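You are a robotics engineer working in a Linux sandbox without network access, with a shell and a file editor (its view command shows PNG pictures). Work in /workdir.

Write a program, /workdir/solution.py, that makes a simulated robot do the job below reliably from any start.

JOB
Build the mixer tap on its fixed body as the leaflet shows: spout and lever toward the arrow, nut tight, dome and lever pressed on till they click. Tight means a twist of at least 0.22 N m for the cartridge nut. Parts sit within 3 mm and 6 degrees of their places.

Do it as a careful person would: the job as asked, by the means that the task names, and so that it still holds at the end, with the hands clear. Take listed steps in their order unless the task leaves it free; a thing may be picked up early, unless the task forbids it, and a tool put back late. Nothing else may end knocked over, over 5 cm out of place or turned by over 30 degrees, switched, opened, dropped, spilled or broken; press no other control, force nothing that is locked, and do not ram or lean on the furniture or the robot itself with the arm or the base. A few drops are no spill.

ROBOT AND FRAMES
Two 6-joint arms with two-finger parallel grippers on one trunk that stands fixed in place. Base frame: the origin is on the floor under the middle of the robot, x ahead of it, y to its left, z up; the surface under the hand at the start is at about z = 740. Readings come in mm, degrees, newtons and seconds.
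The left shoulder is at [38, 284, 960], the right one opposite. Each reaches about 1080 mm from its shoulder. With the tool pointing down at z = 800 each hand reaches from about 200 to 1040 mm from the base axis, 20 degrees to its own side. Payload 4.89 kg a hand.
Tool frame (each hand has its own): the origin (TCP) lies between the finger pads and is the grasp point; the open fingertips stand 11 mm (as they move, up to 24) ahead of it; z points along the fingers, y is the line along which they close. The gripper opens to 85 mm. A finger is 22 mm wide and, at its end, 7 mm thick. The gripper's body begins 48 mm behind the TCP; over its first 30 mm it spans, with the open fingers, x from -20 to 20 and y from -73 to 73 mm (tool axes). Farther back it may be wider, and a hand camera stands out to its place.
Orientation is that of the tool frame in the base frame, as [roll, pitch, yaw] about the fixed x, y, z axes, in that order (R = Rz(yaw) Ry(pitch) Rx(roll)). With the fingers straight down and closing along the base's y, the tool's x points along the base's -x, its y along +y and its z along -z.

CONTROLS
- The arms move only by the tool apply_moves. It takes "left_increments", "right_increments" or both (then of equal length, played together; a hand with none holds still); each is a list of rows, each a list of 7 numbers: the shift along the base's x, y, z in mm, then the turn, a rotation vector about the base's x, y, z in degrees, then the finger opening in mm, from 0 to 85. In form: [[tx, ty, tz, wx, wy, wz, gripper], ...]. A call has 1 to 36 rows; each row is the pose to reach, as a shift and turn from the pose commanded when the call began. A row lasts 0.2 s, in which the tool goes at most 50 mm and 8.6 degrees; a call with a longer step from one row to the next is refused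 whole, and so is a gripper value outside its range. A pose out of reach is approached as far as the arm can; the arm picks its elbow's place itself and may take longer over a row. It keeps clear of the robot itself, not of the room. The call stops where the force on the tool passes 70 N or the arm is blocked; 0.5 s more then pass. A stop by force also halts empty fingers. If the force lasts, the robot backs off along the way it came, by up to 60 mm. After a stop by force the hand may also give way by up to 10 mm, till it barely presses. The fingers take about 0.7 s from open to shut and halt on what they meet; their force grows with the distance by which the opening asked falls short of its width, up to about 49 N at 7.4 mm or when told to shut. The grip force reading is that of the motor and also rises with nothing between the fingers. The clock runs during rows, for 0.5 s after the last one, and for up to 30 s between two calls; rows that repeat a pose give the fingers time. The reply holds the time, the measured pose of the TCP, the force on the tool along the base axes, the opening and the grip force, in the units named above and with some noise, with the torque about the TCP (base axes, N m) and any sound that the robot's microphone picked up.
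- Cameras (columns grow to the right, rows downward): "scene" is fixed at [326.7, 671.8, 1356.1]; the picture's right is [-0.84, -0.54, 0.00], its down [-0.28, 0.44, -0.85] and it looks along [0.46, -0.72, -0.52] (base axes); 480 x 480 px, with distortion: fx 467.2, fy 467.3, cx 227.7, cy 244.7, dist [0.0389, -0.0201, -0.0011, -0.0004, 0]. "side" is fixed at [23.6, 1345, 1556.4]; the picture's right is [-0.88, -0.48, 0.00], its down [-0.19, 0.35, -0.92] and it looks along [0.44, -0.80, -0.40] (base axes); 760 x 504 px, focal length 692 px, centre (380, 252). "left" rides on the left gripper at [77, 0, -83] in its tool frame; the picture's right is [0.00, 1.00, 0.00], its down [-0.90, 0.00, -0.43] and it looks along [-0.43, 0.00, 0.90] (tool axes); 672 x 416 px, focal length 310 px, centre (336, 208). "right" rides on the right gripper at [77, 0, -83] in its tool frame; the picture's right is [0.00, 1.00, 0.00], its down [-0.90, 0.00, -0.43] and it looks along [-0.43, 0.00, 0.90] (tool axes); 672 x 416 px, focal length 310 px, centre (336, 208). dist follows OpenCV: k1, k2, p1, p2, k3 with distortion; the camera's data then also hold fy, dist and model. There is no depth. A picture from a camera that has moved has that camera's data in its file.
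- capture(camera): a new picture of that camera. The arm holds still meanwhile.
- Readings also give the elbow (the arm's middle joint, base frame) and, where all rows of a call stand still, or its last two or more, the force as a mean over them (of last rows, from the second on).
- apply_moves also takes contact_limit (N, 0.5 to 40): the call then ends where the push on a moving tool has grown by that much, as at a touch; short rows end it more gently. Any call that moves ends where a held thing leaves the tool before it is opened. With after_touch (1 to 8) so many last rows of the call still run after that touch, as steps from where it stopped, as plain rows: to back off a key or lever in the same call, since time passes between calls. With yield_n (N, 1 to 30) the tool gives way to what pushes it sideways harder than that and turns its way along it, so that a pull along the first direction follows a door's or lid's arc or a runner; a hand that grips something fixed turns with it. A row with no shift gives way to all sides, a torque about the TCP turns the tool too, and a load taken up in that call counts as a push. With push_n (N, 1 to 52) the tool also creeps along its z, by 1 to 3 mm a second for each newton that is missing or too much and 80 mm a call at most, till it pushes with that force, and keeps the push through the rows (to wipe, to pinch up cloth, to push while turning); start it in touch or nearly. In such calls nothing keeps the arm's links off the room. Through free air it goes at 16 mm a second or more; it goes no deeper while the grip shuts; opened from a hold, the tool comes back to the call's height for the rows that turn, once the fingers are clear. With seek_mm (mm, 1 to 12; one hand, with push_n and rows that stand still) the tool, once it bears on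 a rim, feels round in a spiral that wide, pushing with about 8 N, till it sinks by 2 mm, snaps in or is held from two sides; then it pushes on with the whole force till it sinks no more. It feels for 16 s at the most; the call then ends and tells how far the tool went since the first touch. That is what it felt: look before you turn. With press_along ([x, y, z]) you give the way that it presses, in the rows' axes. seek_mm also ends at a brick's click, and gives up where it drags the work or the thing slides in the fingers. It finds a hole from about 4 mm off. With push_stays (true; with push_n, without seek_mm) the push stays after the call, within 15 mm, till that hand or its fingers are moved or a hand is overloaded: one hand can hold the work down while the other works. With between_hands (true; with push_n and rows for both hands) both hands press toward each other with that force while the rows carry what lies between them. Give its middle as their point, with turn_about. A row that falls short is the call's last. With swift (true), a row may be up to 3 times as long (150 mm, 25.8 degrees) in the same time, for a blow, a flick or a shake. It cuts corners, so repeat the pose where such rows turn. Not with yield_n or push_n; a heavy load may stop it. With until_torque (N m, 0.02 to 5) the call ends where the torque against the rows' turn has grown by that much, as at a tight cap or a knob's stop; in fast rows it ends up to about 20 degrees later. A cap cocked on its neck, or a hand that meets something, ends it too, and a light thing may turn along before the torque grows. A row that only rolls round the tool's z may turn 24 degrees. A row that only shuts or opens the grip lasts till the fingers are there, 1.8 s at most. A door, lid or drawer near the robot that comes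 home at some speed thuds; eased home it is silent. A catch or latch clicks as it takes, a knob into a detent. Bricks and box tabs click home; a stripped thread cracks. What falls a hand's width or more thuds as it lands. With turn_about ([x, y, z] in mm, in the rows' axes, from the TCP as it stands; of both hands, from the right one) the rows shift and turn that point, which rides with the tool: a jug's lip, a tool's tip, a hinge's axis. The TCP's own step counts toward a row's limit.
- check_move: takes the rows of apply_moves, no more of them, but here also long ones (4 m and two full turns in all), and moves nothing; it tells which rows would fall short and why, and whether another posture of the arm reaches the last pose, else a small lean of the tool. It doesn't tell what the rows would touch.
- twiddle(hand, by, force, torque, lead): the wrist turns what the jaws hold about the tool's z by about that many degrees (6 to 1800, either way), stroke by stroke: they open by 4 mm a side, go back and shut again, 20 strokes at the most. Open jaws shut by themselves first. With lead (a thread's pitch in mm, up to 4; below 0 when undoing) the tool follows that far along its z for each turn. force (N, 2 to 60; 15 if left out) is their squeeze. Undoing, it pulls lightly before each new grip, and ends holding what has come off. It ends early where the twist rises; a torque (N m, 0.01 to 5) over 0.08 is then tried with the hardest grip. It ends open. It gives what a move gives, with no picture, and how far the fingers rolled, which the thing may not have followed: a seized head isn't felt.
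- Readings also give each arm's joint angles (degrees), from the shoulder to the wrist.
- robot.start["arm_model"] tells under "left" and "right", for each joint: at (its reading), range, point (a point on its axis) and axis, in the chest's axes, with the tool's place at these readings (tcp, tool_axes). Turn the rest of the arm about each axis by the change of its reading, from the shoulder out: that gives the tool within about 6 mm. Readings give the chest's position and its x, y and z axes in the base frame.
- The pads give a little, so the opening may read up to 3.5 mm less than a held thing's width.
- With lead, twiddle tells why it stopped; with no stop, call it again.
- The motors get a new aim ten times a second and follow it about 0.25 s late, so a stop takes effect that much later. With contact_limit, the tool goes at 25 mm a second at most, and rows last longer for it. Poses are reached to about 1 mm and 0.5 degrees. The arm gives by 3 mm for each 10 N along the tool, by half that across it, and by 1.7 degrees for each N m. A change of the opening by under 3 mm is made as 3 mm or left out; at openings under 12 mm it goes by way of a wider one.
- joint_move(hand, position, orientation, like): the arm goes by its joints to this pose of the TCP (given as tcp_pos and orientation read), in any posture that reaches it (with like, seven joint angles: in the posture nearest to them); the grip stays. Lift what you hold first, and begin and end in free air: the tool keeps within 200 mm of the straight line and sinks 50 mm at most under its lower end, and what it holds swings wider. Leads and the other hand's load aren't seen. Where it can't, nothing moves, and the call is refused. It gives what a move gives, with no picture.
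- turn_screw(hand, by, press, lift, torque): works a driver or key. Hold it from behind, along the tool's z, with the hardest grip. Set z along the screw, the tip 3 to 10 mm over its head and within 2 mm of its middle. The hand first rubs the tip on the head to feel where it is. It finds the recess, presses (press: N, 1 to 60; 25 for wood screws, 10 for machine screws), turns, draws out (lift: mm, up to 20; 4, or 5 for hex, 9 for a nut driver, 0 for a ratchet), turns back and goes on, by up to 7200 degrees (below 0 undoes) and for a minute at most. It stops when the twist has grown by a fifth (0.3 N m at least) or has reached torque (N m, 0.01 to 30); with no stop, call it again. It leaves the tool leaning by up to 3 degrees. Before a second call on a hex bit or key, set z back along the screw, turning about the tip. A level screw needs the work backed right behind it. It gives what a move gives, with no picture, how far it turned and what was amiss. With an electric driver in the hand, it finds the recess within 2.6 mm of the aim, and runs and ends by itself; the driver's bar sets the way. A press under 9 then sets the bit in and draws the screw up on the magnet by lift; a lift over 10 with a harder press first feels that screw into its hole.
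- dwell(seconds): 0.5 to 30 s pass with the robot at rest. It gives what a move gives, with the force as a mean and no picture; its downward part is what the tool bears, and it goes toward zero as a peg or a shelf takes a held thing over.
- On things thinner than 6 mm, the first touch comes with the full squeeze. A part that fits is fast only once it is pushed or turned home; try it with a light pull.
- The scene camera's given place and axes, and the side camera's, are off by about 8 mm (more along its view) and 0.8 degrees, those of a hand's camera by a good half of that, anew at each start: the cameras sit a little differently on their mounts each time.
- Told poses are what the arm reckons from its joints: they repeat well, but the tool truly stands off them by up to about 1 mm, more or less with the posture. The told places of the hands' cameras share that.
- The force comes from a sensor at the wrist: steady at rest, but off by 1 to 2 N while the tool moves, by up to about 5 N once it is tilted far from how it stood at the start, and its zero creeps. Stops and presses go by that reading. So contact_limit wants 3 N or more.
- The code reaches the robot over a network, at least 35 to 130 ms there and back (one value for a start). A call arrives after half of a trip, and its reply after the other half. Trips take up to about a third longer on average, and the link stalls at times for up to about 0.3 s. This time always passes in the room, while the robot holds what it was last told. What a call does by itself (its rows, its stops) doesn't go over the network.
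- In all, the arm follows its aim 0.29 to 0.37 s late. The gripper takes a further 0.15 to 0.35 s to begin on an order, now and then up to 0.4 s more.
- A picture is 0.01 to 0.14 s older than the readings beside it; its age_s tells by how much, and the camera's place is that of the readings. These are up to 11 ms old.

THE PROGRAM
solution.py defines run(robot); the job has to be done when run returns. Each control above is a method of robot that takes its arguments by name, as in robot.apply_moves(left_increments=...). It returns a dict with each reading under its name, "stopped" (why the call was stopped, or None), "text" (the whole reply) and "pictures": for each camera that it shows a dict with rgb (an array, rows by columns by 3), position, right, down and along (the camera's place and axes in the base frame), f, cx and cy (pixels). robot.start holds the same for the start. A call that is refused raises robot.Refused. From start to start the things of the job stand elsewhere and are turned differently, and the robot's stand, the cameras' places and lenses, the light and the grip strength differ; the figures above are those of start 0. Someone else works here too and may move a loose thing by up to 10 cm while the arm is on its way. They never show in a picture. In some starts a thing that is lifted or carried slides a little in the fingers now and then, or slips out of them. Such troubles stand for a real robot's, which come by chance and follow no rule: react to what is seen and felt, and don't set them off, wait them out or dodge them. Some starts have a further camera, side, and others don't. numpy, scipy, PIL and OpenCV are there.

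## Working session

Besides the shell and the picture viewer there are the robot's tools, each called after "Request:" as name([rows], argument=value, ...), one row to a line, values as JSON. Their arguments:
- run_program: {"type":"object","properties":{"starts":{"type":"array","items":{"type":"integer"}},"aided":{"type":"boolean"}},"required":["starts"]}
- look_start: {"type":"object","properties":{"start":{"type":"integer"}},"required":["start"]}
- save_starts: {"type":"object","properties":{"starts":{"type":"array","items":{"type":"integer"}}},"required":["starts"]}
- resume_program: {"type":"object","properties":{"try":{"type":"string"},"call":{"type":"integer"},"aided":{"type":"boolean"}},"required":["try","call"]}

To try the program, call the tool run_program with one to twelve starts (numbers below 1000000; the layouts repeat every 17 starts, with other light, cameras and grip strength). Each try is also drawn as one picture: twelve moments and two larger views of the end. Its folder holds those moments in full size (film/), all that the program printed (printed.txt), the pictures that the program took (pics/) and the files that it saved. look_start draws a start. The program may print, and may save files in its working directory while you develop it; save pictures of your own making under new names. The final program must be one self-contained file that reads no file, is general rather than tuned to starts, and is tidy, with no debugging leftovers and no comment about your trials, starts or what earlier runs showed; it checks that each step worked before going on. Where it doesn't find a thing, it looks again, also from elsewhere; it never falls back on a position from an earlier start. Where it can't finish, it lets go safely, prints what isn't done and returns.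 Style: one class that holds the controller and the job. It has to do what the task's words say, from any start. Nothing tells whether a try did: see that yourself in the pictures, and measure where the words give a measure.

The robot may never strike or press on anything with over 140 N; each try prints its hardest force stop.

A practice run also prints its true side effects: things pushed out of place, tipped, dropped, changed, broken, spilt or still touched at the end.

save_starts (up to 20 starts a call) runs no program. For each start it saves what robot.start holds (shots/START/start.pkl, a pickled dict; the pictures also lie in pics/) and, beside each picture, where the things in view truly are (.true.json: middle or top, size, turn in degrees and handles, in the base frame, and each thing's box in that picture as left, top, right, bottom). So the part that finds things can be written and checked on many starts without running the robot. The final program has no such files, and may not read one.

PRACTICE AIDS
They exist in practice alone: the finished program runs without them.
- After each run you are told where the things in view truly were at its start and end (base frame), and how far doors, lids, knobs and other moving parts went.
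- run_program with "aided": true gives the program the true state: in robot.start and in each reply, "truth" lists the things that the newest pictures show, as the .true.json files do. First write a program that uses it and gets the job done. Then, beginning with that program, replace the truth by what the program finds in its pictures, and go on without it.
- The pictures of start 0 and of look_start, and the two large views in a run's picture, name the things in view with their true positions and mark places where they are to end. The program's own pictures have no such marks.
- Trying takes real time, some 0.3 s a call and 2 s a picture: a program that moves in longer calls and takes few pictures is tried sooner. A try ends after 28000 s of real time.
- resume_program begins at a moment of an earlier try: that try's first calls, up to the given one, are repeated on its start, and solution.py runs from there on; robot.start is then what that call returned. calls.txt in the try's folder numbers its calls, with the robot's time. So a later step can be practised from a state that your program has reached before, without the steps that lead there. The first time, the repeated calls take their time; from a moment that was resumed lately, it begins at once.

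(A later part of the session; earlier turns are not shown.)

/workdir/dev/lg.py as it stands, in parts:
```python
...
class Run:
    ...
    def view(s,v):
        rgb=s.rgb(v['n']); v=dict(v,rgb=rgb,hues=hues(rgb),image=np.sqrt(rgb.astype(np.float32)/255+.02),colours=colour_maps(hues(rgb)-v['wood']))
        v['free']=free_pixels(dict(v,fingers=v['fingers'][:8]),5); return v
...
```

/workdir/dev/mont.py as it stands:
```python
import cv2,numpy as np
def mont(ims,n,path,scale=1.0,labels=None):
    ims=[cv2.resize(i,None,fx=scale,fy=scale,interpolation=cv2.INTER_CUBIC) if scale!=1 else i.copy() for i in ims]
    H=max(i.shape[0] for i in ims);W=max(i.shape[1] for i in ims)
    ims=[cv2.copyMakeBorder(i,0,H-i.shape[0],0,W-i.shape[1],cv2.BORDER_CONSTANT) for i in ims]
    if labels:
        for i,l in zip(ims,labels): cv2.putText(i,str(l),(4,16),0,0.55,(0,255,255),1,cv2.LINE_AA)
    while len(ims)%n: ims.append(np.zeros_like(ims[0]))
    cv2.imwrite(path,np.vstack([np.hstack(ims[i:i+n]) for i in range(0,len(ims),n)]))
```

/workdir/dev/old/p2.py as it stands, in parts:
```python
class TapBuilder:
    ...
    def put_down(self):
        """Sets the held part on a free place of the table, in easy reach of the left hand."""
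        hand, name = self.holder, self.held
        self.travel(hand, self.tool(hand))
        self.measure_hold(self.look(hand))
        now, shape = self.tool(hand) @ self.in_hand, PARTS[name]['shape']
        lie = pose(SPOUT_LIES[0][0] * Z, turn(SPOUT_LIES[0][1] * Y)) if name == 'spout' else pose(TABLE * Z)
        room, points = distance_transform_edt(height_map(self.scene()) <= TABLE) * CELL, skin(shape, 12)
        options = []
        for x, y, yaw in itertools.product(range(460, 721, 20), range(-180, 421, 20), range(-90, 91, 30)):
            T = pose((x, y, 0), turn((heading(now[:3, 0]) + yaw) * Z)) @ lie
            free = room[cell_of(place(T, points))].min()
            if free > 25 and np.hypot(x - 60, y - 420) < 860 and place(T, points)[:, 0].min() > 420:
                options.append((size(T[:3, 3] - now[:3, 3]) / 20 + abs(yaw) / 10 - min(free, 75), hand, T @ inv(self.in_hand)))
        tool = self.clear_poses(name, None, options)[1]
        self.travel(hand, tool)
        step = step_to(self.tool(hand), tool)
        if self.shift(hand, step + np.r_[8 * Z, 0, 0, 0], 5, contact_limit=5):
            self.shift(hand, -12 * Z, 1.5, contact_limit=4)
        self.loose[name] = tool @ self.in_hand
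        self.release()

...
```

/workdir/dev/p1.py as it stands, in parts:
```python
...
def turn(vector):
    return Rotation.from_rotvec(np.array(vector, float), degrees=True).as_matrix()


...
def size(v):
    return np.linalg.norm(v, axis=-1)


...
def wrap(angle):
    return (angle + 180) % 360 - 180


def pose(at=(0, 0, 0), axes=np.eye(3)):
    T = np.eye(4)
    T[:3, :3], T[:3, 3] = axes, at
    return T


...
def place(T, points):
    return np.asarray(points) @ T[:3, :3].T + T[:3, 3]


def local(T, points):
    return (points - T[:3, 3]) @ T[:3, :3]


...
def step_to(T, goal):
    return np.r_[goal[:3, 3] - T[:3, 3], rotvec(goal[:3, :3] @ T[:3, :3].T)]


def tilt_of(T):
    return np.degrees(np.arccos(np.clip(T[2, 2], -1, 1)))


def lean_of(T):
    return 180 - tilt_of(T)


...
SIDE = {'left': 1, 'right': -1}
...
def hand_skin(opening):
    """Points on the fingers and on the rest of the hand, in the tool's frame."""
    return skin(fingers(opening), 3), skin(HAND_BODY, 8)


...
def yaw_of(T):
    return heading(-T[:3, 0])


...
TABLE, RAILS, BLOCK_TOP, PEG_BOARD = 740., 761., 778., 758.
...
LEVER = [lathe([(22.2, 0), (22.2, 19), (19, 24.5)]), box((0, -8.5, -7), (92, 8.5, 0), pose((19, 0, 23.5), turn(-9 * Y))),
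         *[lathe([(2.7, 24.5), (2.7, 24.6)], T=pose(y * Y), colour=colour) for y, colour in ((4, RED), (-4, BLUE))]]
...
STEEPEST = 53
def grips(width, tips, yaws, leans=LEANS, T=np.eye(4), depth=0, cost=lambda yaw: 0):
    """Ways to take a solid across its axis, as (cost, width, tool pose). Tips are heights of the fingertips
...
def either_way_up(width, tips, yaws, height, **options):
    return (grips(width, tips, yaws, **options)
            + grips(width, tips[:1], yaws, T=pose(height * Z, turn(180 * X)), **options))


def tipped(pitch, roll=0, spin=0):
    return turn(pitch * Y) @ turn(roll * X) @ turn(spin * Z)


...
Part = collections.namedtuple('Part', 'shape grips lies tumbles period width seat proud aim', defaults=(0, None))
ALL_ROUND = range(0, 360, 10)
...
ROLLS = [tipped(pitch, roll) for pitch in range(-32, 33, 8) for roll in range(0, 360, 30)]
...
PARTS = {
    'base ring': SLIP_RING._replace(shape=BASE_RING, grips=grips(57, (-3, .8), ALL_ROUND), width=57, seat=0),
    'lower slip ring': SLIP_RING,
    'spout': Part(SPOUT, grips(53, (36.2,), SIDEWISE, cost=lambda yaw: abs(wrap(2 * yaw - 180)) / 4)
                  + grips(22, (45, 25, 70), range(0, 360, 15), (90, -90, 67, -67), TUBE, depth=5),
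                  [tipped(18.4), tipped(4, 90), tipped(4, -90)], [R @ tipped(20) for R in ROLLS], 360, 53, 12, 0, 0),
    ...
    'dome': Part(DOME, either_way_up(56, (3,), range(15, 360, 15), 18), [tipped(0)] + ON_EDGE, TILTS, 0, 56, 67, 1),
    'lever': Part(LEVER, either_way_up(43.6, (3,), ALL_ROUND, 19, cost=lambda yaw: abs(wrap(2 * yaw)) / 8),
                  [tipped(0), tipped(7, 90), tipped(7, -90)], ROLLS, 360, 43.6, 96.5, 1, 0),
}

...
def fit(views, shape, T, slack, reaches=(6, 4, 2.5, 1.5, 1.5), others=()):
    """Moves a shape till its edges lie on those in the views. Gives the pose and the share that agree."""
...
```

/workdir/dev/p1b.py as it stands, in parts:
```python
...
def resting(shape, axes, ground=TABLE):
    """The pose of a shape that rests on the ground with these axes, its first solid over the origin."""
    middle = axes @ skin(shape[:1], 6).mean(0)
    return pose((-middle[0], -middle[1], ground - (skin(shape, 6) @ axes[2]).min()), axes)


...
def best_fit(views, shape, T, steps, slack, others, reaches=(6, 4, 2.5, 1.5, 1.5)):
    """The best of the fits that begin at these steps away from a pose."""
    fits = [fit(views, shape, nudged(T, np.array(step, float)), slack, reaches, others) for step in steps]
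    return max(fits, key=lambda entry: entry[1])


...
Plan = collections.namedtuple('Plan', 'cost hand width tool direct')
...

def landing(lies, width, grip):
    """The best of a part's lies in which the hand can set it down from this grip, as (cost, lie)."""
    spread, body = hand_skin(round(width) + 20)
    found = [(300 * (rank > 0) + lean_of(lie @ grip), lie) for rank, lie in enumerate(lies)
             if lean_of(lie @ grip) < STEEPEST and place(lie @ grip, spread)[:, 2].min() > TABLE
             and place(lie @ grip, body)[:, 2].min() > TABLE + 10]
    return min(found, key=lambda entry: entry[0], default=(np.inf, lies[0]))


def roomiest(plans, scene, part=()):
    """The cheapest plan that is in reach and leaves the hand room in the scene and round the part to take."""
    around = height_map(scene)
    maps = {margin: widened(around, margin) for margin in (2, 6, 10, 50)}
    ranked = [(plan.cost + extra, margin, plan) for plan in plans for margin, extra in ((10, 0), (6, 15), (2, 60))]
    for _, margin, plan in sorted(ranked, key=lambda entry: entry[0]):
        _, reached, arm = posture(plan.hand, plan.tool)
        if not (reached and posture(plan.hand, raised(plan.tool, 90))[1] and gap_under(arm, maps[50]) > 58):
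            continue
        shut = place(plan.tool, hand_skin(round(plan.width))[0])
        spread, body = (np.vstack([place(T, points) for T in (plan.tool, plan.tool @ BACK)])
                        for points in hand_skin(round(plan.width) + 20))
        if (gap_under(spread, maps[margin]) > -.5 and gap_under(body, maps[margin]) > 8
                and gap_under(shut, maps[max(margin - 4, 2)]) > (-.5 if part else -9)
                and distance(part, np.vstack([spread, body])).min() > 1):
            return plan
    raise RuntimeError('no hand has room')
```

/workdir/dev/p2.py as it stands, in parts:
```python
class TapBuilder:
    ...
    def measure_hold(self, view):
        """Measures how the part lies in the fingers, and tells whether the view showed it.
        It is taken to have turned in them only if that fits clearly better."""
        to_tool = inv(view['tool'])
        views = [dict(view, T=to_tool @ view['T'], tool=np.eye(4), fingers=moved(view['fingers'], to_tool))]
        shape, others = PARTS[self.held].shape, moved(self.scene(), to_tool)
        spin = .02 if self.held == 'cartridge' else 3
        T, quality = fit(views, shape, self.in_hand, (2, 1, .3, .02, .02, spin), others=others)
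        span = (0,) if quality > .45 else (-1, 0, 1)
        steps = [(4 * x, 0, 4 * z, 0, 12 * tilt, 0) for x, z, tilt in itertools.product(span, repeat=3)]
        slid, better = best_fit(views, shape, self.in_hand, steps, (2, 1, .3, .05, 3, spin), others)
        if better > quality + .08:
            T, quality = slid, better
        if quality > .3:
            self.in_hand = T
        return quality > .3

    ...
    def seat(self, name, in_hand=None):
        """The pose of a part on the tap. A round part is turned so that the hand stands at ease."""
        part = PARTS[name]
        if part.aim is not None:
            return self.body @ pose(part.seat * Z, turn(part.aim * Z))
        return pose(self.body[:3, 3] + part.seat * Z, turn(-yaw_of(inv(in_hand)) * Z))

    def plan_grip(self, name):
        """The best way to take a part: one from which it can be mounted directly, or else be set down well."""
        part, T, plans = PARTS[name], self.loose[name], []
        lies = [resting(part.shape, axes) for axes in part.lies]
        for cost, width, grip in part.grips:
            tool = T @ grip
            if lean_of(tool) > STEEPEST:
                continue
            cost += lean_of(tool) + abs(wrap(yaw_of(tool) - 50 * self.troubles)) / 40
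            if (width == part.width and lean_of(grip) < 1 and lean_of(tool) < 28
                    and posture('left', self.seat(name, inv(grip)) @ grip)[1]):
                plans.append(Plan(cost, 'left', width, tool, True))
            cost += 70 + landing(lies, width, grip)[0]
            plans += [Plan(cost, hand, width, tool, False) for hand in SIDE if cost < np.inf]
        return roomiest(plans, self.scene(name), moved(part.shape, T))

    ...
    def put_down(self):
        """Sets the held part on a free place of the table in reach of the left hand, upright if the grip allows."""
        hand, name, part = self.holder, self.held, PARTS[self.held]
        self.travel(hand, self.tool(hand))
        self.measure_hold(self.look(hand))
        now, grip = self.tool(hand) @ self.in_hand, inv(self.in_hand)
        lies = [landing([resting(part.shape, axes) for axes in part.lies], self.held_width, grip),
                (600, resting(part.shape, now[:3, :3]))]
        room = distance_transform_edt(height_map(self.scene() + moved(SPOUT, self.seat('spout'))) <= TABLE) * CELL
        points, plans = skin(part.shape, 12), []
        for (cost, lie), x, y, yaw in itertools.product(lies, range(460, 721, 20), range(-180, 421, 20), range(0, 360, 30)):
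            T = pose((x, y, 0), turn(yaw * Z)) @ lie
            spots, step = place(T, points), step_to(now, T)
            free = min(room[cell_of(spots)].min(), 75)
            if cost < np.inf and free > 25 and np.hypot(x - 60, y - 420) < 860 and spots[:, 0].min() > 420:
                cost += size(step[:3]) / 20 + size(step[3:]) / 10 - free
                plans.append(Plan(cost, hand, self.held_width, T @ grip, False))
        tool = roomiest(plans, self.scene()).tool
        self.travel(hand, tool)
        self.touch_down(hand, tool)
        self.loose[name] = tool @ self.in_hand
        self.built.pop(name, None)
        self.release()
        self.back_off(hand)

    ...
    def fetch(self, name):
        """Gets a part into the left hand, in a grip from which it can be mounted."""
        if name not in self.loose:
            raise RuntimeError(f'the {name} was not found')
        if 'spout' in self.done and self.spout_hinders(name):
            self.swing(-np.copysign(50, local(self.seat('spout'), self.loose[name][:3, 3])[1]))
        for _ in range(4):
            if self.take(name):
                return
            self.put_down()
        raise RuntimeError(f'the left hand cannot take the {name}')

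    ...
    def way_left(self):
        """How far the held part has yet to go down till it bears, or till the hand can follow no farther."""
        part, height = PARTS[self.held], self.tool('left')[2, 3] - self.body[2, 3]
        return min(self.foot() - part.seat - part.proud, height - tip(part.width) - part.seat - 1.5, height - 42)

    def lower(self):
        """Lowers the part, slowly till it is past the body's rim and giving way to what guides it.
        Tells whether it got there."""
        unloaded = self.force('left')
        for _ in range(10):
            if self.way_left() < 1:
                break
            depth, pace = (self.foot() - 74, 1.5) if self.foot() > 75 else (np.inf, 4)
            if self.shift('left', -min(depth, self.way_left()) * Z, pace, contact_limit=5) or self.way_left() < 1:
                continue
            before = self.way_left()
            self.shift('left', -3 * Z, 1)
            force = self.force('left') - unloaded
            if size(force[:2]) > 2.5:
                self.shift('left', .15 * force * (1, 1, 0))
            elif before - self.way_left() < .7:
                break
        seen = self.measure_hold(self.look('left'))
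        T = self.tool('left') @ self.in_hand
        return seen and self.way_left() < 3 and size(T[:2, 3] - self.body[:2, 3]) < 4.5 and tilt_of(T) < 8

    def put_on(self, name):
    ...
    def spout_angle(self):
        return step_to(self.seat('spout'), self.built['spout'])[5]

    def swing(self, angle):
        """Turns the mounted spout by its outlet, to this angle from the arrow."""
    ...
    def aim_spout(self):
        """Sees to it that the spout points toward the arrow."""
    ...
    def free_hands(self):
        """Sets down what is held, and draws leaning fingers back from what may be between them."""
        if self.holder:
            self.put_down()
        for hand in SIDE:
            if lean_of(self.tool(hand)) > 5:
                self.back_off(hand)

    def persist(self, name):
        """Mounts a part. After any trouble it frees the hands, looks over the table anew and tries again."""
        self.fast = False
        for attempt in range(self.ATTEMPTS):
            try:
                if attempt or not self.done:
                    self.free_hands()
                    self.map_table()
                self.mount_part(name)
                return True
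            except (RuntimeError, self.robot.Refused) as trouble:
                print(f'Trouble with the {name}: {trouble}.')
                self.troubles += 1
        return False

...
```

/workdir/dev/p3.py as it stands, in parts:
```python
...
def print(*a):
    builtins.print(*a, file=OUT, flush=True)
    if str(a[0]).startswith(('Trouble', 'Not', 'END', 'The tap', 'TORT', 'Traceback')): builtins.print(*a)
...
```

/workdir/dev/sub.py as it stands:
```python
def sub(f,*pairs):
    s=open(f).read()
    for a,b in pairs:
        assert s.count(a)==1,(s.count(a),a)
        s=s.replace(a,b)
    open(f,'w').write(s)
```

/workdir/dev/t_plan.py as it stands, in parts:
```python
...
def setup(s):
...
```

View /tmp/a.png

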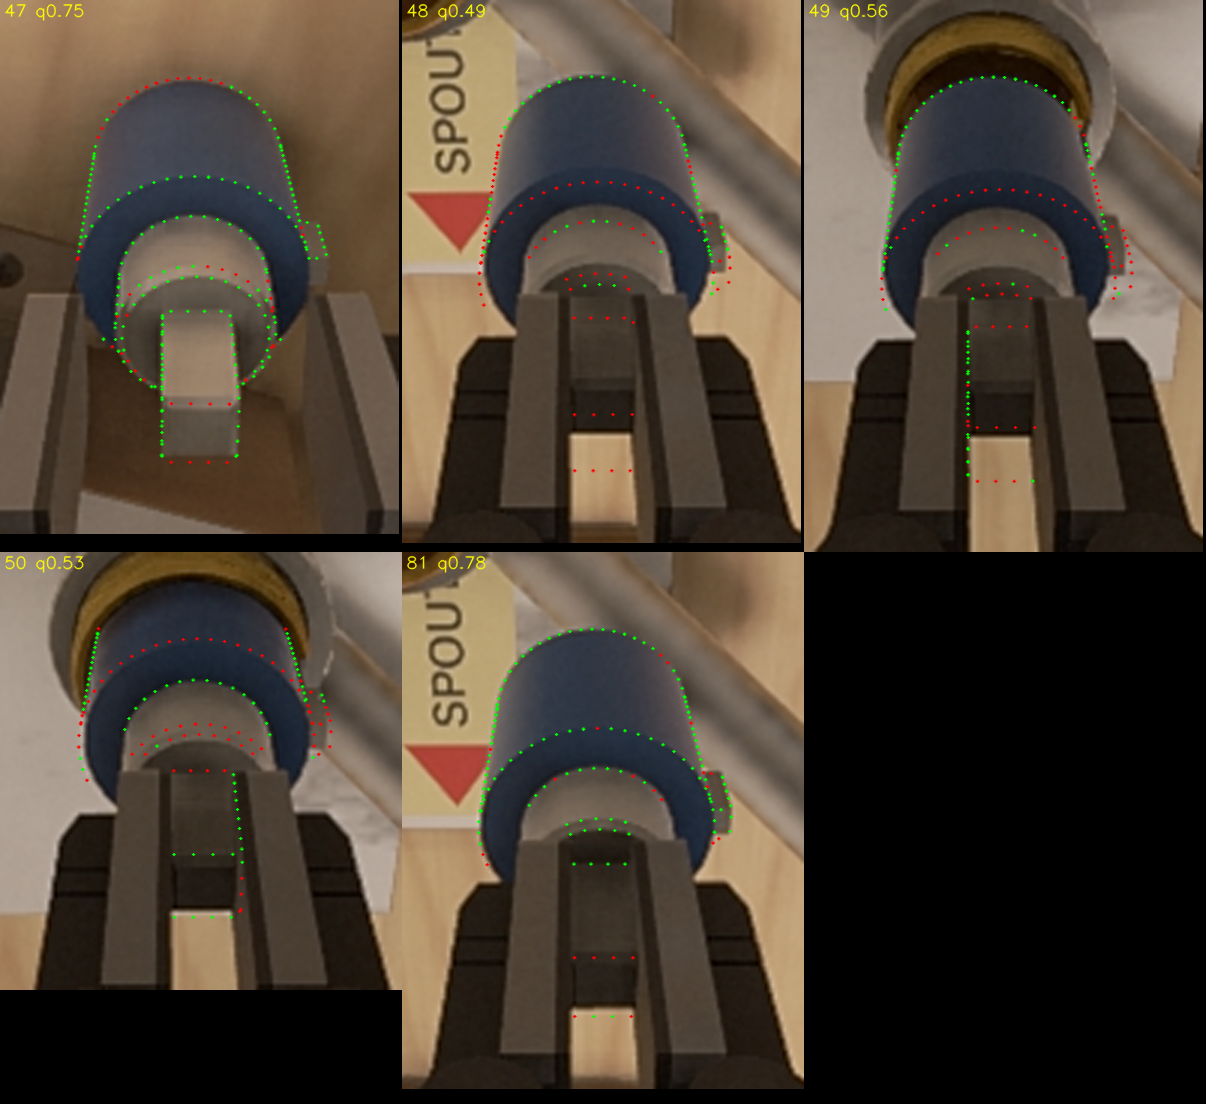

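```bash
cd /workdir/dev && cat > t_hold.py <<'EOF'
from lg import *
r=Run('77')
for n in (48,49,50,53,56,57,81,82,83):
    e=[e for e in r.log if e['views'][-1]['n']==n and 'hold' in e['who']][0]
    views=[r.view(v) for v in e['views']]; shape=e['shape']; T0=e['T0']; others=e['others']
    t0=time.time()
    steps=[(4*x,0,4*z,0,12*tilt,0) for x,z,tilt in itertools.product((-1,0,1),repeat=3)]
    T,q=best_fit(views,shape,T0,steps,(2,1,.3,.05,3,.02),others)
    t1=time.time()
    T2,q2=best_fit(views,shape,T0,steps,(2,1,3,.05,3,.02),others)
    T3,q3=fit(views,shape,T0,(2,1,3,.02,.02,.02),others=others)
    print(n,f'{e["q"]:.2f}',f'{q:.2f}',step_to(T0,T),f'{q2:.2f}',step_to(T0,T2),f'{q3:.2f}',step_to(T0,T3),f'{t1-t0:.1f}s')
EOF
python t_hold.py
```

```text
48 0.48 0.72 [-0.6   0.37  4.05  0.01 -0.84  0.  ] 0.75 [-1.42  0.37  6.1   0.   -0.77  0.  ] 0.74 [-0.78  0.33  5.19  0.   -0.   -0.  ] 3.1s
49 0.52 0.73 [-1.14  0.18  4.09  0.   -0.46  0.  ] 0.74 [-1.73  0.23  5.61  0.   -0.62  0.  ] 0.77 [-1.26  0.2   4.77  0.   -0.   -0.  ] 2.9s
50 0.46 0.63 [-1.8   0.13  4.03  0.   -1.71 -0.  ] 0.69 [-2.89  0.61  6.68  0.   -0.52 -0.  ] 0.54 [-0.06 -0.01  3.94  0.   -0.    0.  ] 2.6s
53 0.45 0.60 [-2.86  0.63  4.02  0.   -2.36  0.  ] 0.71 [-2.94  0.7   6.47  0.   -0.49 -0.  ] 0.62 [-1.41  0.44  4.67  0.   -0.    0.  ] 2.9s
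56 0.54 0.72 [-1.81 -0.38  4.08  0.   -0.33 -0.  ] 0.73 [-2.42 -0.34  5.57  0.   -0.49  0.  ] 0.75 [-1.88 -0.37  4.57  0.   -0.   -0.  ] 3.0s
57 0.55 0.74 [-1.59 -0.29  4.07  0.   -0.36 -0.  ] 0.75 [-2.19 -0.32  5.61  0.   -0.45  0.  ] 0.76 [-1.7  -0.33  4.68  0.   -0.   -0.  ] 2.6s
81 0.74 0.78 [-0.59  0.02  0.04 -0.   -0.36 -0.  ] 0.77 [-0.83  0.06  0.91  0.   -0.5  -0.  ] 0.71 [-0.82  0.09  0.95  0.   -0.   -0.  ] 3.0s
82 0.73 0.79 [ 0.26 -0.08  0.08  0.   -0.08 -0.  ] 0.81 [-0.28  0.02  1.59  0.    0.24 -0.  ] 0.80 [-0.31  0.    1.78  0.   -0.   -0.  ] 2.2s
83 0.62 0.70 [-2.06  0.74  3.99 -0.    0.45 -0.  ] 0.68 [-1.93  0.72  3.39 -0.    0.06 -0.  ] 0.56 [-0.19  0.37  1.49  0.   -0.    0.  ] 2.6s
```

```bash
cd /workdir/dev && nproc && cat > t_hold.py <<'EOF'
from lg import *
from multiprocessing import Pool
def job(a):
    tag,n=a; r=Run(tag)
    e=[e for e in r.log if e['views'][-1]['n']==n and 'hold' in e['who']][0]
    views=[r.view(v) for v in e['views']]; shape=e['shape']; T0=e['T0']; others=e['others']
    spin=.02 if e['held']=='cartridge' else 3
    steps=[(4*x,0,4*z,0,12*tilt,0) for x,z,tilt in itertools.product((-1,0,1),repeat=3)]
    T,q=best_fit(views,shape,T0,steps,(2,1,.3,.05,3,spin),others)
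    return f"{tag} {n} {e['held']:16s} {e['q']:.2f} {step_to(T0,e['T'])[:3]} | {q:.2f} {step_to(T0,T)} {'***' if q>e['q']+.08 else ''}"
if __name__=='__main__':
    jobs=[]
    for tag in sys.argv[1:]:
        r=Run(tag); jobs+=[(tag,n) for n in sorted({e['views'][-1]['n'] for e in r.log if 'hold' in e['who']})]
    cv2.setNumThreads(1)
    with Pool(4) as p:
        for s in p.imap(job,jobs): print(s,flush=True)
EOF
OMP_NUM_THREADS=1 python t_hold.py 60 64 65 77
```

```text
2
60 20 base ring        0.72 [ 0.68 -0.42 -0.44] | 0.73 [ 0.39 -0.49 -0.09 -0.   -0.72 -0.08] 
60 21 base ring        0.73 [ 0.23 -0.14 -0.32] | 0.73 [ 0.13 -0.15 -0.16 -0.   -0.34 -0.01] 
60 22 base ring        0.73 [-0.08 -0.16  0.03] | 0.73 [ 0.02 -0.13 -0.01  0.    0.3  -0.01] 
60 26 lower slip ring  0.71 [-0.07 -0.52 -0.12] | 0.73 [-0.11 -0.56  0.04 -0.   -0.57 -0.03] 
60 27 lower slip ring  0.70 [-0.12  0.03  0.1 ] | 0.70 [-0.1   0.03  0.08  0.    0.03 -0.  ] 
60 28 lower slip ring  0.71 [ 0.49 -0.28  0.  ] | 0.71 [ 0.35 -0.3   0.02  0.   -0.55  0.  ] 
60 32 spout            0.34 [ 1.63 -0.26  0.1 ] | 0.66 [-0.4  -0.9   4.07 -0.   -0.01 -0.59] ***
60 33 spout            0.70 [ 0.04 -0.01 -0.03] | 0.70 [-0.    0.   -0.06  0.   -0.2   0.  ] 
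60 34 spout            0.67 [ 0.04  0.07 -0.07] | 0.61 [1.32 0.05 0.02 0.   1.38 0.12] 
60 39 upper slip ring  0.72 [ 0.13 -0.55 -0.04] | 0.74 [ 0.17 -0.56  0.06 -0.   -0.57 -0.01] 
60 40 upper slip ring  0.70 [-0.11  0.08  0.12] | 0.70 [-0.09  0.08  0.07  0.    0.16 -0.01] 
60 41 upper slip ring  0.70 [ 0.43  0.14 -0.06] | 0.70 [ 0.5   0.13 -0.07  0.    0.3  -0.01] 
60 65 cartridge        0.72 [-0.37 -0.43  0.26] | 0.73 [-0.31 -0.42  0.25 -0.    0.28  0.  ] 
60 66 cartridge        0.74 [-0.17 -0.01  0.15] | 0.74 [-0.12 -0.    0.13 -0.    0.31  0.  ] 
60 67 cartridge        0.75 [-0.1   0.01  0.07] | 0.75 [-0.05  0.01  0.07 -0.    0.3   0.  ] 
60 68 cartridge        0.75 [-0.05 -0.    0.04] | 0.76 [-0.01  0.01  0.05 -0.    0.32  0.  ] 
60 69 cartridge        0.76 [-0.05  0.01  0.02] | 0.76 [ 0.01  0.01  0.03 -0.    0.36  0.  ] 
60 70 cartridge        0.76 [-0.01 -0.    0.01] | 0.76 [ 0.05  0.    0.03 -0.    0.38  0.  ] 
60 71 cartridge        0.75 [-0.04 -0.01  0.02] | 0.76 [ 0.05 -0.    0.01 -0.    0.52  0.  ] 
64 20 base ring        0.58 [ 0.52 -0.07 -0.52] | 0.64 [ 0.13 -0.11 -0.15 -0.   -1.41 -0.07] 
64 21 base ring        0.66 [ 0.19 -0.14 -0.52] | 0.69 [ 0.08 -0.04 -0.15  0.   -1.06  0.05] 
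64 22 base ring        0.66 [ 0.15 -0.06  0.02] | 0.69 [ 0.51  0.04 -0.01 -0.    1.29  0.08] 
64 26 lower slip ring  0.68 [-0.14  0.04  0.09] | 0.68 [-0.13  0.04  0.07 -0.    0.05  0.  ] 
64 27 lower slip ring  0.66 [-0.06  0.    0.04] | 0.67 [-0.05  0.    0.01 -0.    0.09 -0.  ] 
64 28 lower slip ring  0.65 [ 0.64 -0.32 -0.01] | 0.67 [ 0.98 -0.24 -0.01  0.    1.5  -0.06] 
64 32 spout            0.57 [-0.17 -0.09 -0.52] | 0.55 [-0.06 -0.09 -0.44 -0.    0.58 -0.53] 
64 33 spout            0.61 [ 0.19  0.1  -0.3 ] | 0.61 [ 0.28  0.11 -0.3  -0.    0.22 -0.02] 
64 34 spout            0.60 [-0.01  0.03 -0.08] | 0.58 [ 1.27 -0.19  0.06 -0.    1.69  0.18] 
64 39 upper slip ring  0.65 [ 0.02  0.03 -0.1 ] | 0.65 [ 0.14  0.02 -0.07  0.   -0.48  0.  ] 
64 40 upper slip ring  0.64 [-0.   -0.   -0.07] | 0.64 [ 0.01  0.   -0.04 -0.   -0.19 -0.  ] 
64 41 upper slip ring  0.64 [ 0.65  0.19 -0.17] | 0.63 [ 0.61  0.18 -0.16  0.   -0.17  0.  ] 
64 50 cartridge        0.72 [-0.4   0.13  0.02] | 0.81 [-0.59  0.15  0.07 -0.   -0.98 -0.  ] ***
64 51 cartridge        0.72 [ 0.4  -0.05  0.03] | 0.79 [ 0.5  -0.05  0.02 -0.    0.62 -0.  ] 
64 52 cartridge        0.68 [ 0.03 -0.14  0.  ] | 0.65 [-0.04 -0.15  0.01 -0.   -0.29  0.  ] 
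64 57 nut              0.63 [ 0.91  0.12 -0.38] | 0.67 [ 0.81  0.08 -0.36 -0.03 -0.51  0.3 ] 
64 58 nut              0.67 [ 0.21 -0.08 -0.33] | 0.69 [ 0.16 -0.1  -0.3  -0.02 -0.34  0.14] 
64 59 nut              0.70 [ 0.35 -0.02 -0.16] | 0.70 [ 0.24 -0.03 -0.09  0.   -0.42 -0.17] 
64 64 dome             0.69 [ 1.22 -0.04 -0.82] | 0.71 [ 1.13 -0.03 -0.84 -0.   -0.23 -0.01] 
64 67 dome             0.55 [ 0.84  0.04 -0.78] | 0.57 [ 0.52  0.02 -0.7  -0.   -0.44 -0.  ] 
64 68 dome             0.71 [ 0.36  0.01 -0.48] | 0.73 [ 0.18 -0.01 -0.43  0.01 -0.29  0.1 ] 
64 69 dome             0.66 [ 0.1  -0.03 -0.23] | 0.56 [ 0.17 -0.01 -0.24  0.    1.18 -0.04] 
64 74 lever            0.63 [ 0.15 -0.02 -0.09] | 0.65 [ 0.42 -0.04 -0.16  0.    1.44 -0.16] 
64 75 lever            0.55 [ 0.1   0.06 -0.09] | 0.57 [ 0.23  0.07 -0.07 -0.    1.17  1.41] 
64 76 lever            0.55 [-0.   -0.01 -0.04] | 0.60 [ 0.3  -0.01 -0.13  0.    1.54 -1.92] 
65 20 base ring        0.79 [-0.27 -0.22 -0.02] | 0.79 [-0.24 -0.22 -0.07  0.    0.09 -0.01] 
65 21 base ring        0.76 [-0.01 -0.02 -0.08] | 0.76 [-0.05 -0.03 -0.02  0.   -0.16  0.  ] 
65 22 base ring        0.77 [ 0.14  0.02 -0.  ] | 0.78 [ 0.19  0.01  0.01  0.    0.24 -0.02] 
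65 26 lower slip ring  0.73 [-0.27  0.46  0.29] | 0.74 [-0.34  0.48  0.41  0.   -0.26  0.02] 
65 29 lower slip ring  0.65 [-0.28 -0.31 -0.06] | 0.66 [-0.43 -0.28  0.16  0.01 -0.6   0.05] 
65 30 lower slip ring  0.68 [ 0.01 -0.03 -0.04] | 0.69 [-0.07 -0.    0.08  0.   -0.31  0.04] 
65 31 lower slip ring  0.69 [0.24 0.1  0.02] | 0.68 [ 0.38  0.08  0.01 -0.    0.74  0.05] 
65 35 spout            0.56 [ 0.03 -0.06  0.08] | 0.58 [-0.21 -0.09 -0.01 -0.01 -0.86  0.24] 
65 36 spout            0.61 [ 0.19 -0.04 -0.11] | 0.60 [ 0.16 -0.04 -0.12 -0.   -0.11  0.09] 
65 37 spout            0.55 [ 0.56 -0.1   0.01] | 0.63 [ 1.73 -0.1   0.08 -0.    1.85  0.44] 
65 41 upper slip ring  0.66 [ 0.01 -0.27 -0.17] | 0.66 [-0.09 -0.24 -0.03  0.   -0.38  0.03] 
65 42 upper slip ring  0.33 [-1.36  0.24 -0.05] | 0.67 [ 0.36  0.06 -4.11 -0.   -0.43 -0.  ] ***
65 43 upper slip ring  0.68 [ 0.18 -0.13 -0.03] | 0.68 [ 0.18 -0.15 -0.03  0.    0.02  0.07] 
65 47 cartridge        0.59 [-0.04 -0.44  0.28] | 0.62 [-0.31 -0.42  0.18 -0.01 -0.94  0.  ] 
65 54 cartridge        0.68 [-0.26 -0.01 -0.02] | 0.76 [-0.53 -0.02 -0.   -0.   -0.7   0.  ] ***
65 55 cartridge        0.64 [ 0.25 -0.04  0.04] | 0.65 [ 0.21 -0.03  0.03  0.   -0.2   0.  ] 
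65 56 cartridge        0.67 [ 0.24 -0.01  0.01] | 0.65 [-2.23 -0.51  4.01  0.   -0.08  0.  ] 
65 60 nut              0.77 [-0.08 -0.31  0.02] | 0.77 [-0.07 -0.31  0.    0.04  0.04 -0.4 ] 
65 63 nut              0.62 [ 0.11 -0.12  0.14] | 0.63 [ 0.   -0.16  0.2   0.02 -0.49  0.2 ] 
65 64 nut              0.68 [ 0.12 -0.17 -0.1 ] | 0.69 [ 0.03 -0.18 -0.03 -0.   -0.41  0.22] 
65 89 dome             0.53 [0.09 0.48 0.04] | 0.60 [-0.13  0.46  0.21 -0.   -0.66 -0.1 ] 
65 92 dome             0.63 [-0.09 -0.22 -0.18] | 0.72 [-0.41 -0.13  0.02  0.   -0.89  0.11] ***
65 93 dome             0.69 [-0.02 -0.02 -0.  ] | 0.70 [-0.09 -0.01  0.03  0.   -0.14  0.17] 
65 94 dome             0.68 [-0.16  0.    0.09] | 0.68 [ 0.04  0.    0.01  0.    0.51 -0.03] 
77 20 base ring        0.76 [-0.01  0.17 -0.07] | 0.75 [-0.02  0.18 -0.03 -0.   -0.1  -0.04] 
77 21 base ring        0.77 [-0.08 -0.04  0.01] | 0.77 [-0.12 -0.04  0.06 -0.   -0.13 -0.02] 
77 22 base ring        0.80 [0.07 0.02 0.03] | 0.80 [ 0.07  0.02  0.03  0.    0.02 -0.  ] 
77 26 lower slip ring  0.64 [-0.15  0.14  0.24] | 0.64 [-0.06  0.13  0.13 -0.    0.19  0.01] 
77 27 lower slip ring  0.66 [-0.1  -0.01  0.1 ] | 0.66 [-0.12 -0.    0.13 -0.   -0.06 -0.  ] 
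77 28 lower slip ring  0.69 [ 0.05 -0.07 -0.05] | 0.69 [ 0.05 -0.07 -0.04 -0.    0.01  0.01] 
77 32 spout            0.58 [-0.39  0.04  0.12] | 0.60 [-0.59  0.11  0.02  0.   -0.8   0.58] 
77 33 spout            0.64 [ 0.16  0.05 -0.07] | 0.63 [ 0.03  0.1  -0.08 -0.   -0.31  0.08] 
77 34 spout            0.54 [ 0.01  0.18 -0.09] | 0.60 [ 1.87 -0.1   0.07  0.    1.87  0.3 ] 
77 38 upper slip ring  0.65 [-0.29  0.19  0.35] | 0.65 [-0.12  0.17  0.18 -0.    0.5   0.01] 
77 39 upper slip ring  0.68 [-0.08 -0.01  0.02] | 0.68 [-0.07 -0.02  0.01 -0.    0.04  0.01] 
77 40 upper slip ring  0.62 [0.1  0.08 0.11] | 0.65 [ 1.33  0.05  3.94 -0.02 11.4   0.17] 
77 48 cartridge        0.48 [0.87 0.   0.03] | 0.72 [-0.6   0.37  4.05  0.01 -0.84  0.  ] ***
77 49 cartridge        0.52 [ 0.37 -0.14  0.03] | 0.73 [-1.14  0.18  4.09  0.   -0.46  0.  ] ***
77 50 cartridge        0.46 [-0.34 -0.07  0.  ] | 0.63 [-1.8   0.13  4.03  0.   -1.71 -0.  ] ***
77 51 cartridge        0.49 [ 0.18 -0.03  0.03] | 0.72 [-1.43  0.17  4.05  0.   -1.62  0.  ] ***
77 52 cartridge        0.46 [0.4  0.12 0.02] | 0.68 [-1.22  0.11  4.06  0.   -0.91 -0.  ] ***
77 53 cartridge        0.45 [-0.73  0.21 -0.  ] | 0.60 [-2.86  0.63  4.02  0.   -2.36  0.  ] ***
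77 54 cartridge        0.49 [0.42 0.42 0.  ] | 0.68 [-1.28  0.16  4.07  0.   -1.01 -0.  ] ***
77 55 cartridge        0.54 [0.46 0.07 0.  ] | 0.74 [-1.27 -0.27  4.08  0.   -0.26 -0.  ] ***
77 56 cartridge        0.54 [-0.23 -0.03 -0.  ] | 0.72 [-1.81 -0.38  4.08  0.   -0.33 -0.  ] ***
77 57 cartridge        0.55 [ 0.09  0.02 -0.  ] | 0.74 [-1.59 -0.29  4.07  0.   -0.36 -0.  ] ***
77 81 cartridge        0.74 [-0.53  0.03  0.03] | 0.78 [-0.59  0.02  0.04 -0.   -0.36 -0.  ] 
77 82 cartridge        0.73 [ 0.32 -0.06  0.04] | 0.79 [ 0.26 -0.08  0.08  0.   -0.08 -0.  ] 
77 83 cartridge        0.62 [0.06 0.28 0.02] | 0.70 [-2.06  0.74  3.99 -0.    0.45 -0.  ] 
77 108 nut              0.75 [0.24 0.81 0.02] | 0.75 [ 0.27  0.81 -0.01  0.   -0.04 -0.22] 
77 111 nut              0.38 [-1.45  0.35 -0.14] | 0.51 [ 1.95  0.03 -3.81 -0.01  0.67  1.26] ***
77 112 nut              0.51 [-0.08  0.03  0.12] | 0.51 [-0.16  0.05  0.14 -0.   -0.26  1.7 ] 
77 137 dome             0.66 [0.06 0.18 0.09] | 0.67 [-0.08  0.19  0.13 -0.   -0.15 -0.02] 
77 138 dome             0.68 [-0.13 -0.01  0.06] | 0.68 [-0.34  0.01  0.16  0.   -0.22  0.01] 
77 139 dome             0.70 [-0.15 -0.01  0.09] | 0.70 [-0.06 -0.02  0.05  0.    0.15 -0.01] 
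77 162 lever            0.65 [-0.32  0.22  0.2 ] | 0.66 [-0.29  0.22  0.17  0.   -0.12 -0.62] 
77 163 lever            0.64 [-0.21 -0.06  0.16] | 0.67 [ 0.1  -0.16 -0.04 -0.    1.36 -0.16] 
77 164 lever            0.62 [-0.08 -0.01  0.05] | 0.62 [-0.28 -0.01  0.09 -0.   -1.74 -0.13] 
```

```bash
cd /workdir/runs && for d in */; do f=$d/log.txt; [ -f $f ] || f=$d/printed.txt; n=$(grep -c -i "SLIP at\|left the fingers\|slipped" $f 2>/dev/null); [ "$n" != 0 ] && { echo "== $d"; grep -i "SLIP at\|left the fingers\|slipped" $f | cut -c1-140 | head -4; }; done 2>/dev/null | head -120; ls | wc -l
```

```text
== 019_start51/
Trying again: the spout left the fingers.
== 020_start54/
Trying again: the spout left the fingers.
== 020_start56/
Trying again: the upper slip ring left the fingers.
Trying again: the dome left the fingers.
== 020_start57/
Trying again: the nut left the fingers.
Trying again: the dome left the fingers.
== 022_start60/
   SLIP at [763.5, 350.8, 872.1]
Trouble with the cartridge: the cartridge left the fingers.
== 023_start77/
   SLIP at [560.2, 160.4, 834.6]
Trouble with the cartridge: the cartridge left the fingers.
44
```

```bash
cd /workdir/dev && cat > t_lies.py <<'EOF'
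exec(open('t_plan.py').read().split("if __name__")[0])
def PT(T): return f"({T[0,3]:.0f},{T[1,3]:.0f},{T[2,3]:.0f}|l{lean_of(T):.0f} y{yaw_of(T):.0f})"
CASES={'spout':[tipped(4,90),tipped(4,-90)],'cartridge':[tipped(0,90),tipped(0,90,90),tipped(0,90,180)],'nut':[tipped(0,90,15),tipped(0,180)],'dome':[tipped(0,90),tipped(0,180),tipped(0,160)],
 'lever':[tipped(7,90),tipped(7,-90),tipped(-4.4,180)],'lower slip ring':[tipped(0,90)]}
b=setup(3)
for name in (sys.argv[1:] or CASES):
  for axes in CASES[name]:
    o=[]
    for yaw in range(0,360,60):
        b=setup(3); part=PARTS[name]; b.loose={name:pose((540,-60,0),turn(yaw*Z))@resting(part.shape,axes)}
        b.fixtures={k:v for k,v in b.fixtures.items() if k in('leaflet',)}
        try:
            c,h,w,tool,d=b.plan_grip(name); g=inv(b.loose[name])@tool
            lc,lie=landing([resting(part.shape,a) for a in part.lies],w,g)
            o.append(f"{h[0]} c{c:.0f} w{w:.0f} l{lean_of(tool):.0f}>t{tilt_of(lie):.0f} l{lean_of(lie@g):.0f};")
        except RuntimeError: o.append('FAIL;')
    print(name,f't{tilt_of(pose(axes=axes)):.0f}',*o,flush=True)
EOF
time python t_lies.py
```

```text
spout t90 l c165 w53 l42>t18 l51; l c164 w53 l42>t18 l51; l c163 w53 l42>t18 l51; l c165 w53 l42>t18 l51; l c164 w53 l42>t18 l51; l c163 w53 l42>t18 l51;
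spout t90 l c165 w53 l42>t18 l51; l c163 w53 l42>t18 l51; l c164 w53 l42>t18 l51; l c165 w53 l42>t18 l51; r c163 w53 l42>t18 l51; l c164 w53 l42>t18 l51;
cartridge t90 l c162 w36 l50>t0 l40; r c161 w36 l50>t0 l40; l c161 w36 l50>t0 l40; l c162 w36 l50>t0 l40; l c161 w36 l42>t0 l48; l c161 w36 l42>t0 l48;
cartridge t90 l c162 w36 l50>t0 l40; r c161 w36 l50>t0 l40; l c161 w36 l50>t0 l40; l c162 w36 l50>t0 l40; l c161 w36 l42>t0 l48; l c161 w36 l42>t0 l48;
cartridge t90 l c162 w36 l50>t0 l40; r c161 w36 l50>t0 l40; l c161 w36 l50>t0 l40; l c162 w36 l50>t0 l40; l c161 w36 l42>t0 l48; l c161 w36 l42>t0 l48;
nut t90 l c162 w49 l42>t0 l48; r c164 w49 l42>t0 l48; l c164 w49 l42>t0 l48; l c162 w49 l42>t0 l48; l c161 w49 l42>t0 l48; l c161 w49 l42>t0 l48;
nut t180 l c460 w49 l40>t90 l50; l c460 w49 l40>t90 l50; l c460 w49 l40>t90 l50; l c460 w49 l40>t90 l50; l c460 w49 l40>t90 l50; l c460 w49 l40>t90 l50;
dome t90 l c162 w56 l42>t0 l48; r c164 w56 l42>t0 l48; l c164 w56 l42>t0 l48; l c162 w56 l42>t0 l48; l c161 w56 l42>t0 l48; l c161 w56 l42>t0 l48;
dome t180 l c460 w56 l40>t90 l50; l c460 w56 l40>t90 l50; l c460 w56 l40>t90 l50; l c460 w56 l40>t90 l50; l c460 w56 l40>t90 l50; l c460 w56 l40>t90 l50;
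dome t160 l c443 w56 l29>t90 l42; l c442 w56 l29>t90 l42; l c442 w56 l29>t90 l42; l c443 w56 l29>t90 l42; l c442 w56 l29>t90 l42; l c442 w56 l29>t90 l42;
lever t90 l c476 w44 l42>t90 l42; l c475 w44 l42>t90 l42; l c475 w44 l42>t90 l42; l c476 w44 l42>t90 l42; l c475 w44 l42>t90 l42; l c475 w44 l42>t90 l42;
lever t90 l c476 w44 l42>t90 l42; l c475 w44 l42>t90 l42; l c475 w44 l42>t90 l42; l c476 w44 l42>t90 l42; l c475 w44 l42>t90 l42; l c475 w44 l42>t90 l42;
lever t176 l c482 w44 l42>t90 l51; l c481 w44 l42>t90 l51; l c482 w44 l42>t90 l51; l c483 w44 l42>t90 l51; l c482 w44 l42>t90 l51; l c481 w44 l42>t90 l51;
lower slip ring t90 l c162 w53 l42>t0 l48; r c164 w53 l42>t0 l48; l c164 w53 l42>t0 l48; l c162 w53 l42>t0 l48; l c161 w53 l42>t0 l48; l c161 w53 l42>t0 l48;
real	0m12.726s
user	0m18.886s
sys	0m1.129s
```

```bash
cd /workdir/dev && cat > e1.py <<'EOF'
from sub import sub
sub('p2.py',
("span = (0,) if quality > .45 else (-1, 0, 1)","span = (0,) if quality > .62 else (-1, 0, 1)"),
("""        return seen and self.way_left() < 3 and size(T[:2, 3] - self.body[:2, 3]) < 4.5 and tilt_of(T) < 8
""","""        down = self.way_left() < (3 if self.held == 'nut' else 6)
        return seen and down and size(T[:2, 3] - self.body[:2, 3]) < 4.5 and tilt_of(T) < 8
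"""),
("""        lies = [resting(part.shape, axes) for axes in part.lies]
        for cost, width, grip in part.grips:""","""        lies = lies_of(part, T)
        for cost, width, grip in part.grips:"""),
("""            cost += 70 + landing(lies, width, grip)[0]
            plans += [Plan(cost, hand, width, tool, False) for hand in SIDE if cost < np.inf]
""","""            plans += [Plan(cost + 70 + extra, hand, width, tool, False)
                      for extra, _ in landings(lies, width, grip)[:1] for hand in SIDE]
"""),
("""        lies = [landing([resting(part.shape, axes) for axes in part.lies], self.held_width, grip),
                (600, resting(part.shape, now[:3, :3]))]
""","""        lies = landings(lies_of(part, now), self.held_width, grip)[:2]
"""),
("if cost < np.inf and free > 25 and","if free > 25 and"),
("""            self.swing(-np.copysign(50, local(self.seat('spout'), self.loose[name][:3, 3])[1]))
""","""            away = -np.copysign(50, local(self.seat('spout'), self.loose[name][:3, 3])[1])
            if abs(away - self.spout_angle()) > 10:
                self.swing(away)
"""),
("""            self.free_hands()
        with contextlib.suppress(RuntimeError, self.robot.Refused):
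            if self.holder:""","""            self.free_hands()
            if 'spout' in self.done and abs(self.spout_angle()) > 3:
                self.aim_spout()
        with contextlib.suppress(RuntimeError, self.robot.Refused):
            if self.holder:"""),
)
s=open('p1b.py').read()
a=s.index('def landing('); b=s.index('def roomiest')
s=s[:a]+'''def lies_of(part, T):
    """The ways to set a part down as (cost, pose): the nearer to upright the better, and at worst as it is now."""
    ways = [(0, axes) for axes in part.lies] + [(200, T[:3, :3])]
    return [(extra + 4 * (tilt_of(axes) - tilt_of(part.lies[0])), resting(part.shape, axes)) for extra, axes in ways]


def landings(lies, width, grip):
    """Those of the lies that the hand can reach from this grip, the best first."""
    spread, body = hand_skin(round(width) + 20)
    found = [(cost + lean_of(lie @ grip), lie) for cost, lie in lies
             if lean_of(lie @ grip) < STEEPEST and place(lie @ grip, spread)[:, 2].min() > TABLE
             and place(lie @ grip, body)[:, 2].min() > TABLE + 10]
    return sorted(found, key=lambda entry: entry[0])


'''+s[b:]
open('p1b.py','w').write(s)
sub('p1.py',
("""    'lever': Part(LEVER, either_way_up(43.6, (3,), ALL_ROUND, 19, cost=lambda yaw: abs(wrap(2 * yaw)) / 8),
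                  [tipped(0), tipped(7, 90), tipped(7, -90)], ROLLS, 360, 43.6, 96.5, 1, 0),
""","""    'lever': Part(LEVER, either_way_up(43.6, (3,), ALL_ROUND, 16, cost=lambda yaw: abs(wrap(2 * yaw)) / 8)
                  + grips(43.6, (-7,), (90, 270), (90, -90), depth=6),
                  [tipped(0), tipped(0, 38), tipped(0, -38), tipped(7, 90), tipped(7, -90)], ROLLS, 360, 43.6, 96.5, 1, 0),
"""))
sub('t_lies.py',("lc,lie=landing([resting(part.shape,a) for a in part.lies],w,g)","lc,lie=landings(lies_of(part,b.loose[name]),w,g)[0]"))
EOF
python e1.py && python t_lies.py
```

```text
spout t90 l c165 w53 l42>t18 l51; l c164 w53 l42>t18 l51; l c163 w53 l42>t18 l51; l c165 w53 l42>t18 l51; l c164 w53 l42>t18 l51; l c163 w53 l42>t18 l51;
spout t90 l c165 w53 l42>t18 l51; l c163 w53 l42>t18 l51; l c164 w53 l42>t18 l51; l c165 w53 l42>t18 l51; r c163 w53 l42>t18 l51; l c164 w53 l42>t18 l51;
cartridge t90 l c162 w36 l50>t0 l40; r c161 w36 l50>t0 l40; l c161 w36 l50>t0 l40; l c162 w36 l50>t0 l40; l c161 w36 l42>t0 l48; l c161 w36 l42>t0 l48;
cartridge t90 l c162 w36 l50>t0 l40; r c161 w36 l50>t0 l40; l c161 w36 l50>t0 l40; l c162 w36 l50>t0 l40; l c161 w36 l42>t0 l48; l c161 w36 l42>t0 l48;
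cartridge t90 l c162 w36 l50>t0 l40; r c161 w36 l50>t0 l40; l c161 w36 l50>t0 l40; l c162 w36 l50>t0 l40; l c161 w36 l42>t0 l48; l c161 w36 l42>t0 l48;
nut t90 l c162 w49 l42>t0 l48; r c164 w49 l42>t0 l48; l c164 w49 l42>t0 l48; l c162 w49 l42>t0 l48; l c161 w49 l42>t0 l48; l c161 w49 l42>t0 l48;
nut t180 l c520 w49 l40>t90 l50; l c520 w49 l40>t90 l50; l c520 w49 l40>t90 l50; l c520 w49 l40>t90 l50; l c520 w49 l40>t90 l50; l c520 w49 l48>t90 l42;
dome t90 l c162 w56 l42>t0 l48; r c164 w56 l42>t0 l48; l c164 w56 l42>t0 l48; l c162 w56 l42>t0 l48; l c161 w56 l42>t0 l48; l c161 w56 l42>t0 l48;
dome t180 l c520 w56 l40>t90 l50; l c520 w56 l40>t90 l50; l c520 w56 l40>t90 l50; l c520 w56 l40>t90 l50; l c520 w56 l40>t90 l50; l c520 w56 l48>t90 l42;
dome t160 l c503 w56 l29>t90 l42; l c502 w56 l29>t90 l42; l c502 w56 l29>t90 l42; l c503 w56 l29>t90 l42; l c502 w56 l29>t90 l42; l c502 w56 l29>t90 l42;
lever t90 l c283 w44 l7>t38 l52; r c285 w44 l7>t38 l52; l c285 w44 l7>t38 l52; l c283 w44 l7>t38 l52; l c282 w44 l7>t38 l52; l c282 w44 l7>t38 l52;
lever t90 l c283 w44 l7>t38 l52; l c282 w44 l7>t38 l52; l c282 w44 l7>t38 l52; l c283 w44 l7>t38 l52; r c285 w44 l7>t38 l52; l c285 w44 l7>t38 l52;
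lever t176 l c542 w44 l42>t90 l51; l c541 w44 l42>t90 l51; l c542 w44 l42>t90 l51; l c543 w44 l42>t90 l51; l c542 w44 l42>t90 l51; l c541 w44 l42>t90 l51;
lower slip ring t90 l c162 w53 l42>t0 l48; r c164 w53 l42>t0 l48; l c164 w53 l42>t0 l48; l c162 w53 l42>t0 l48; l c161 w53 l42>t0 l48; l c161 w53 l42>t0 l48;
```

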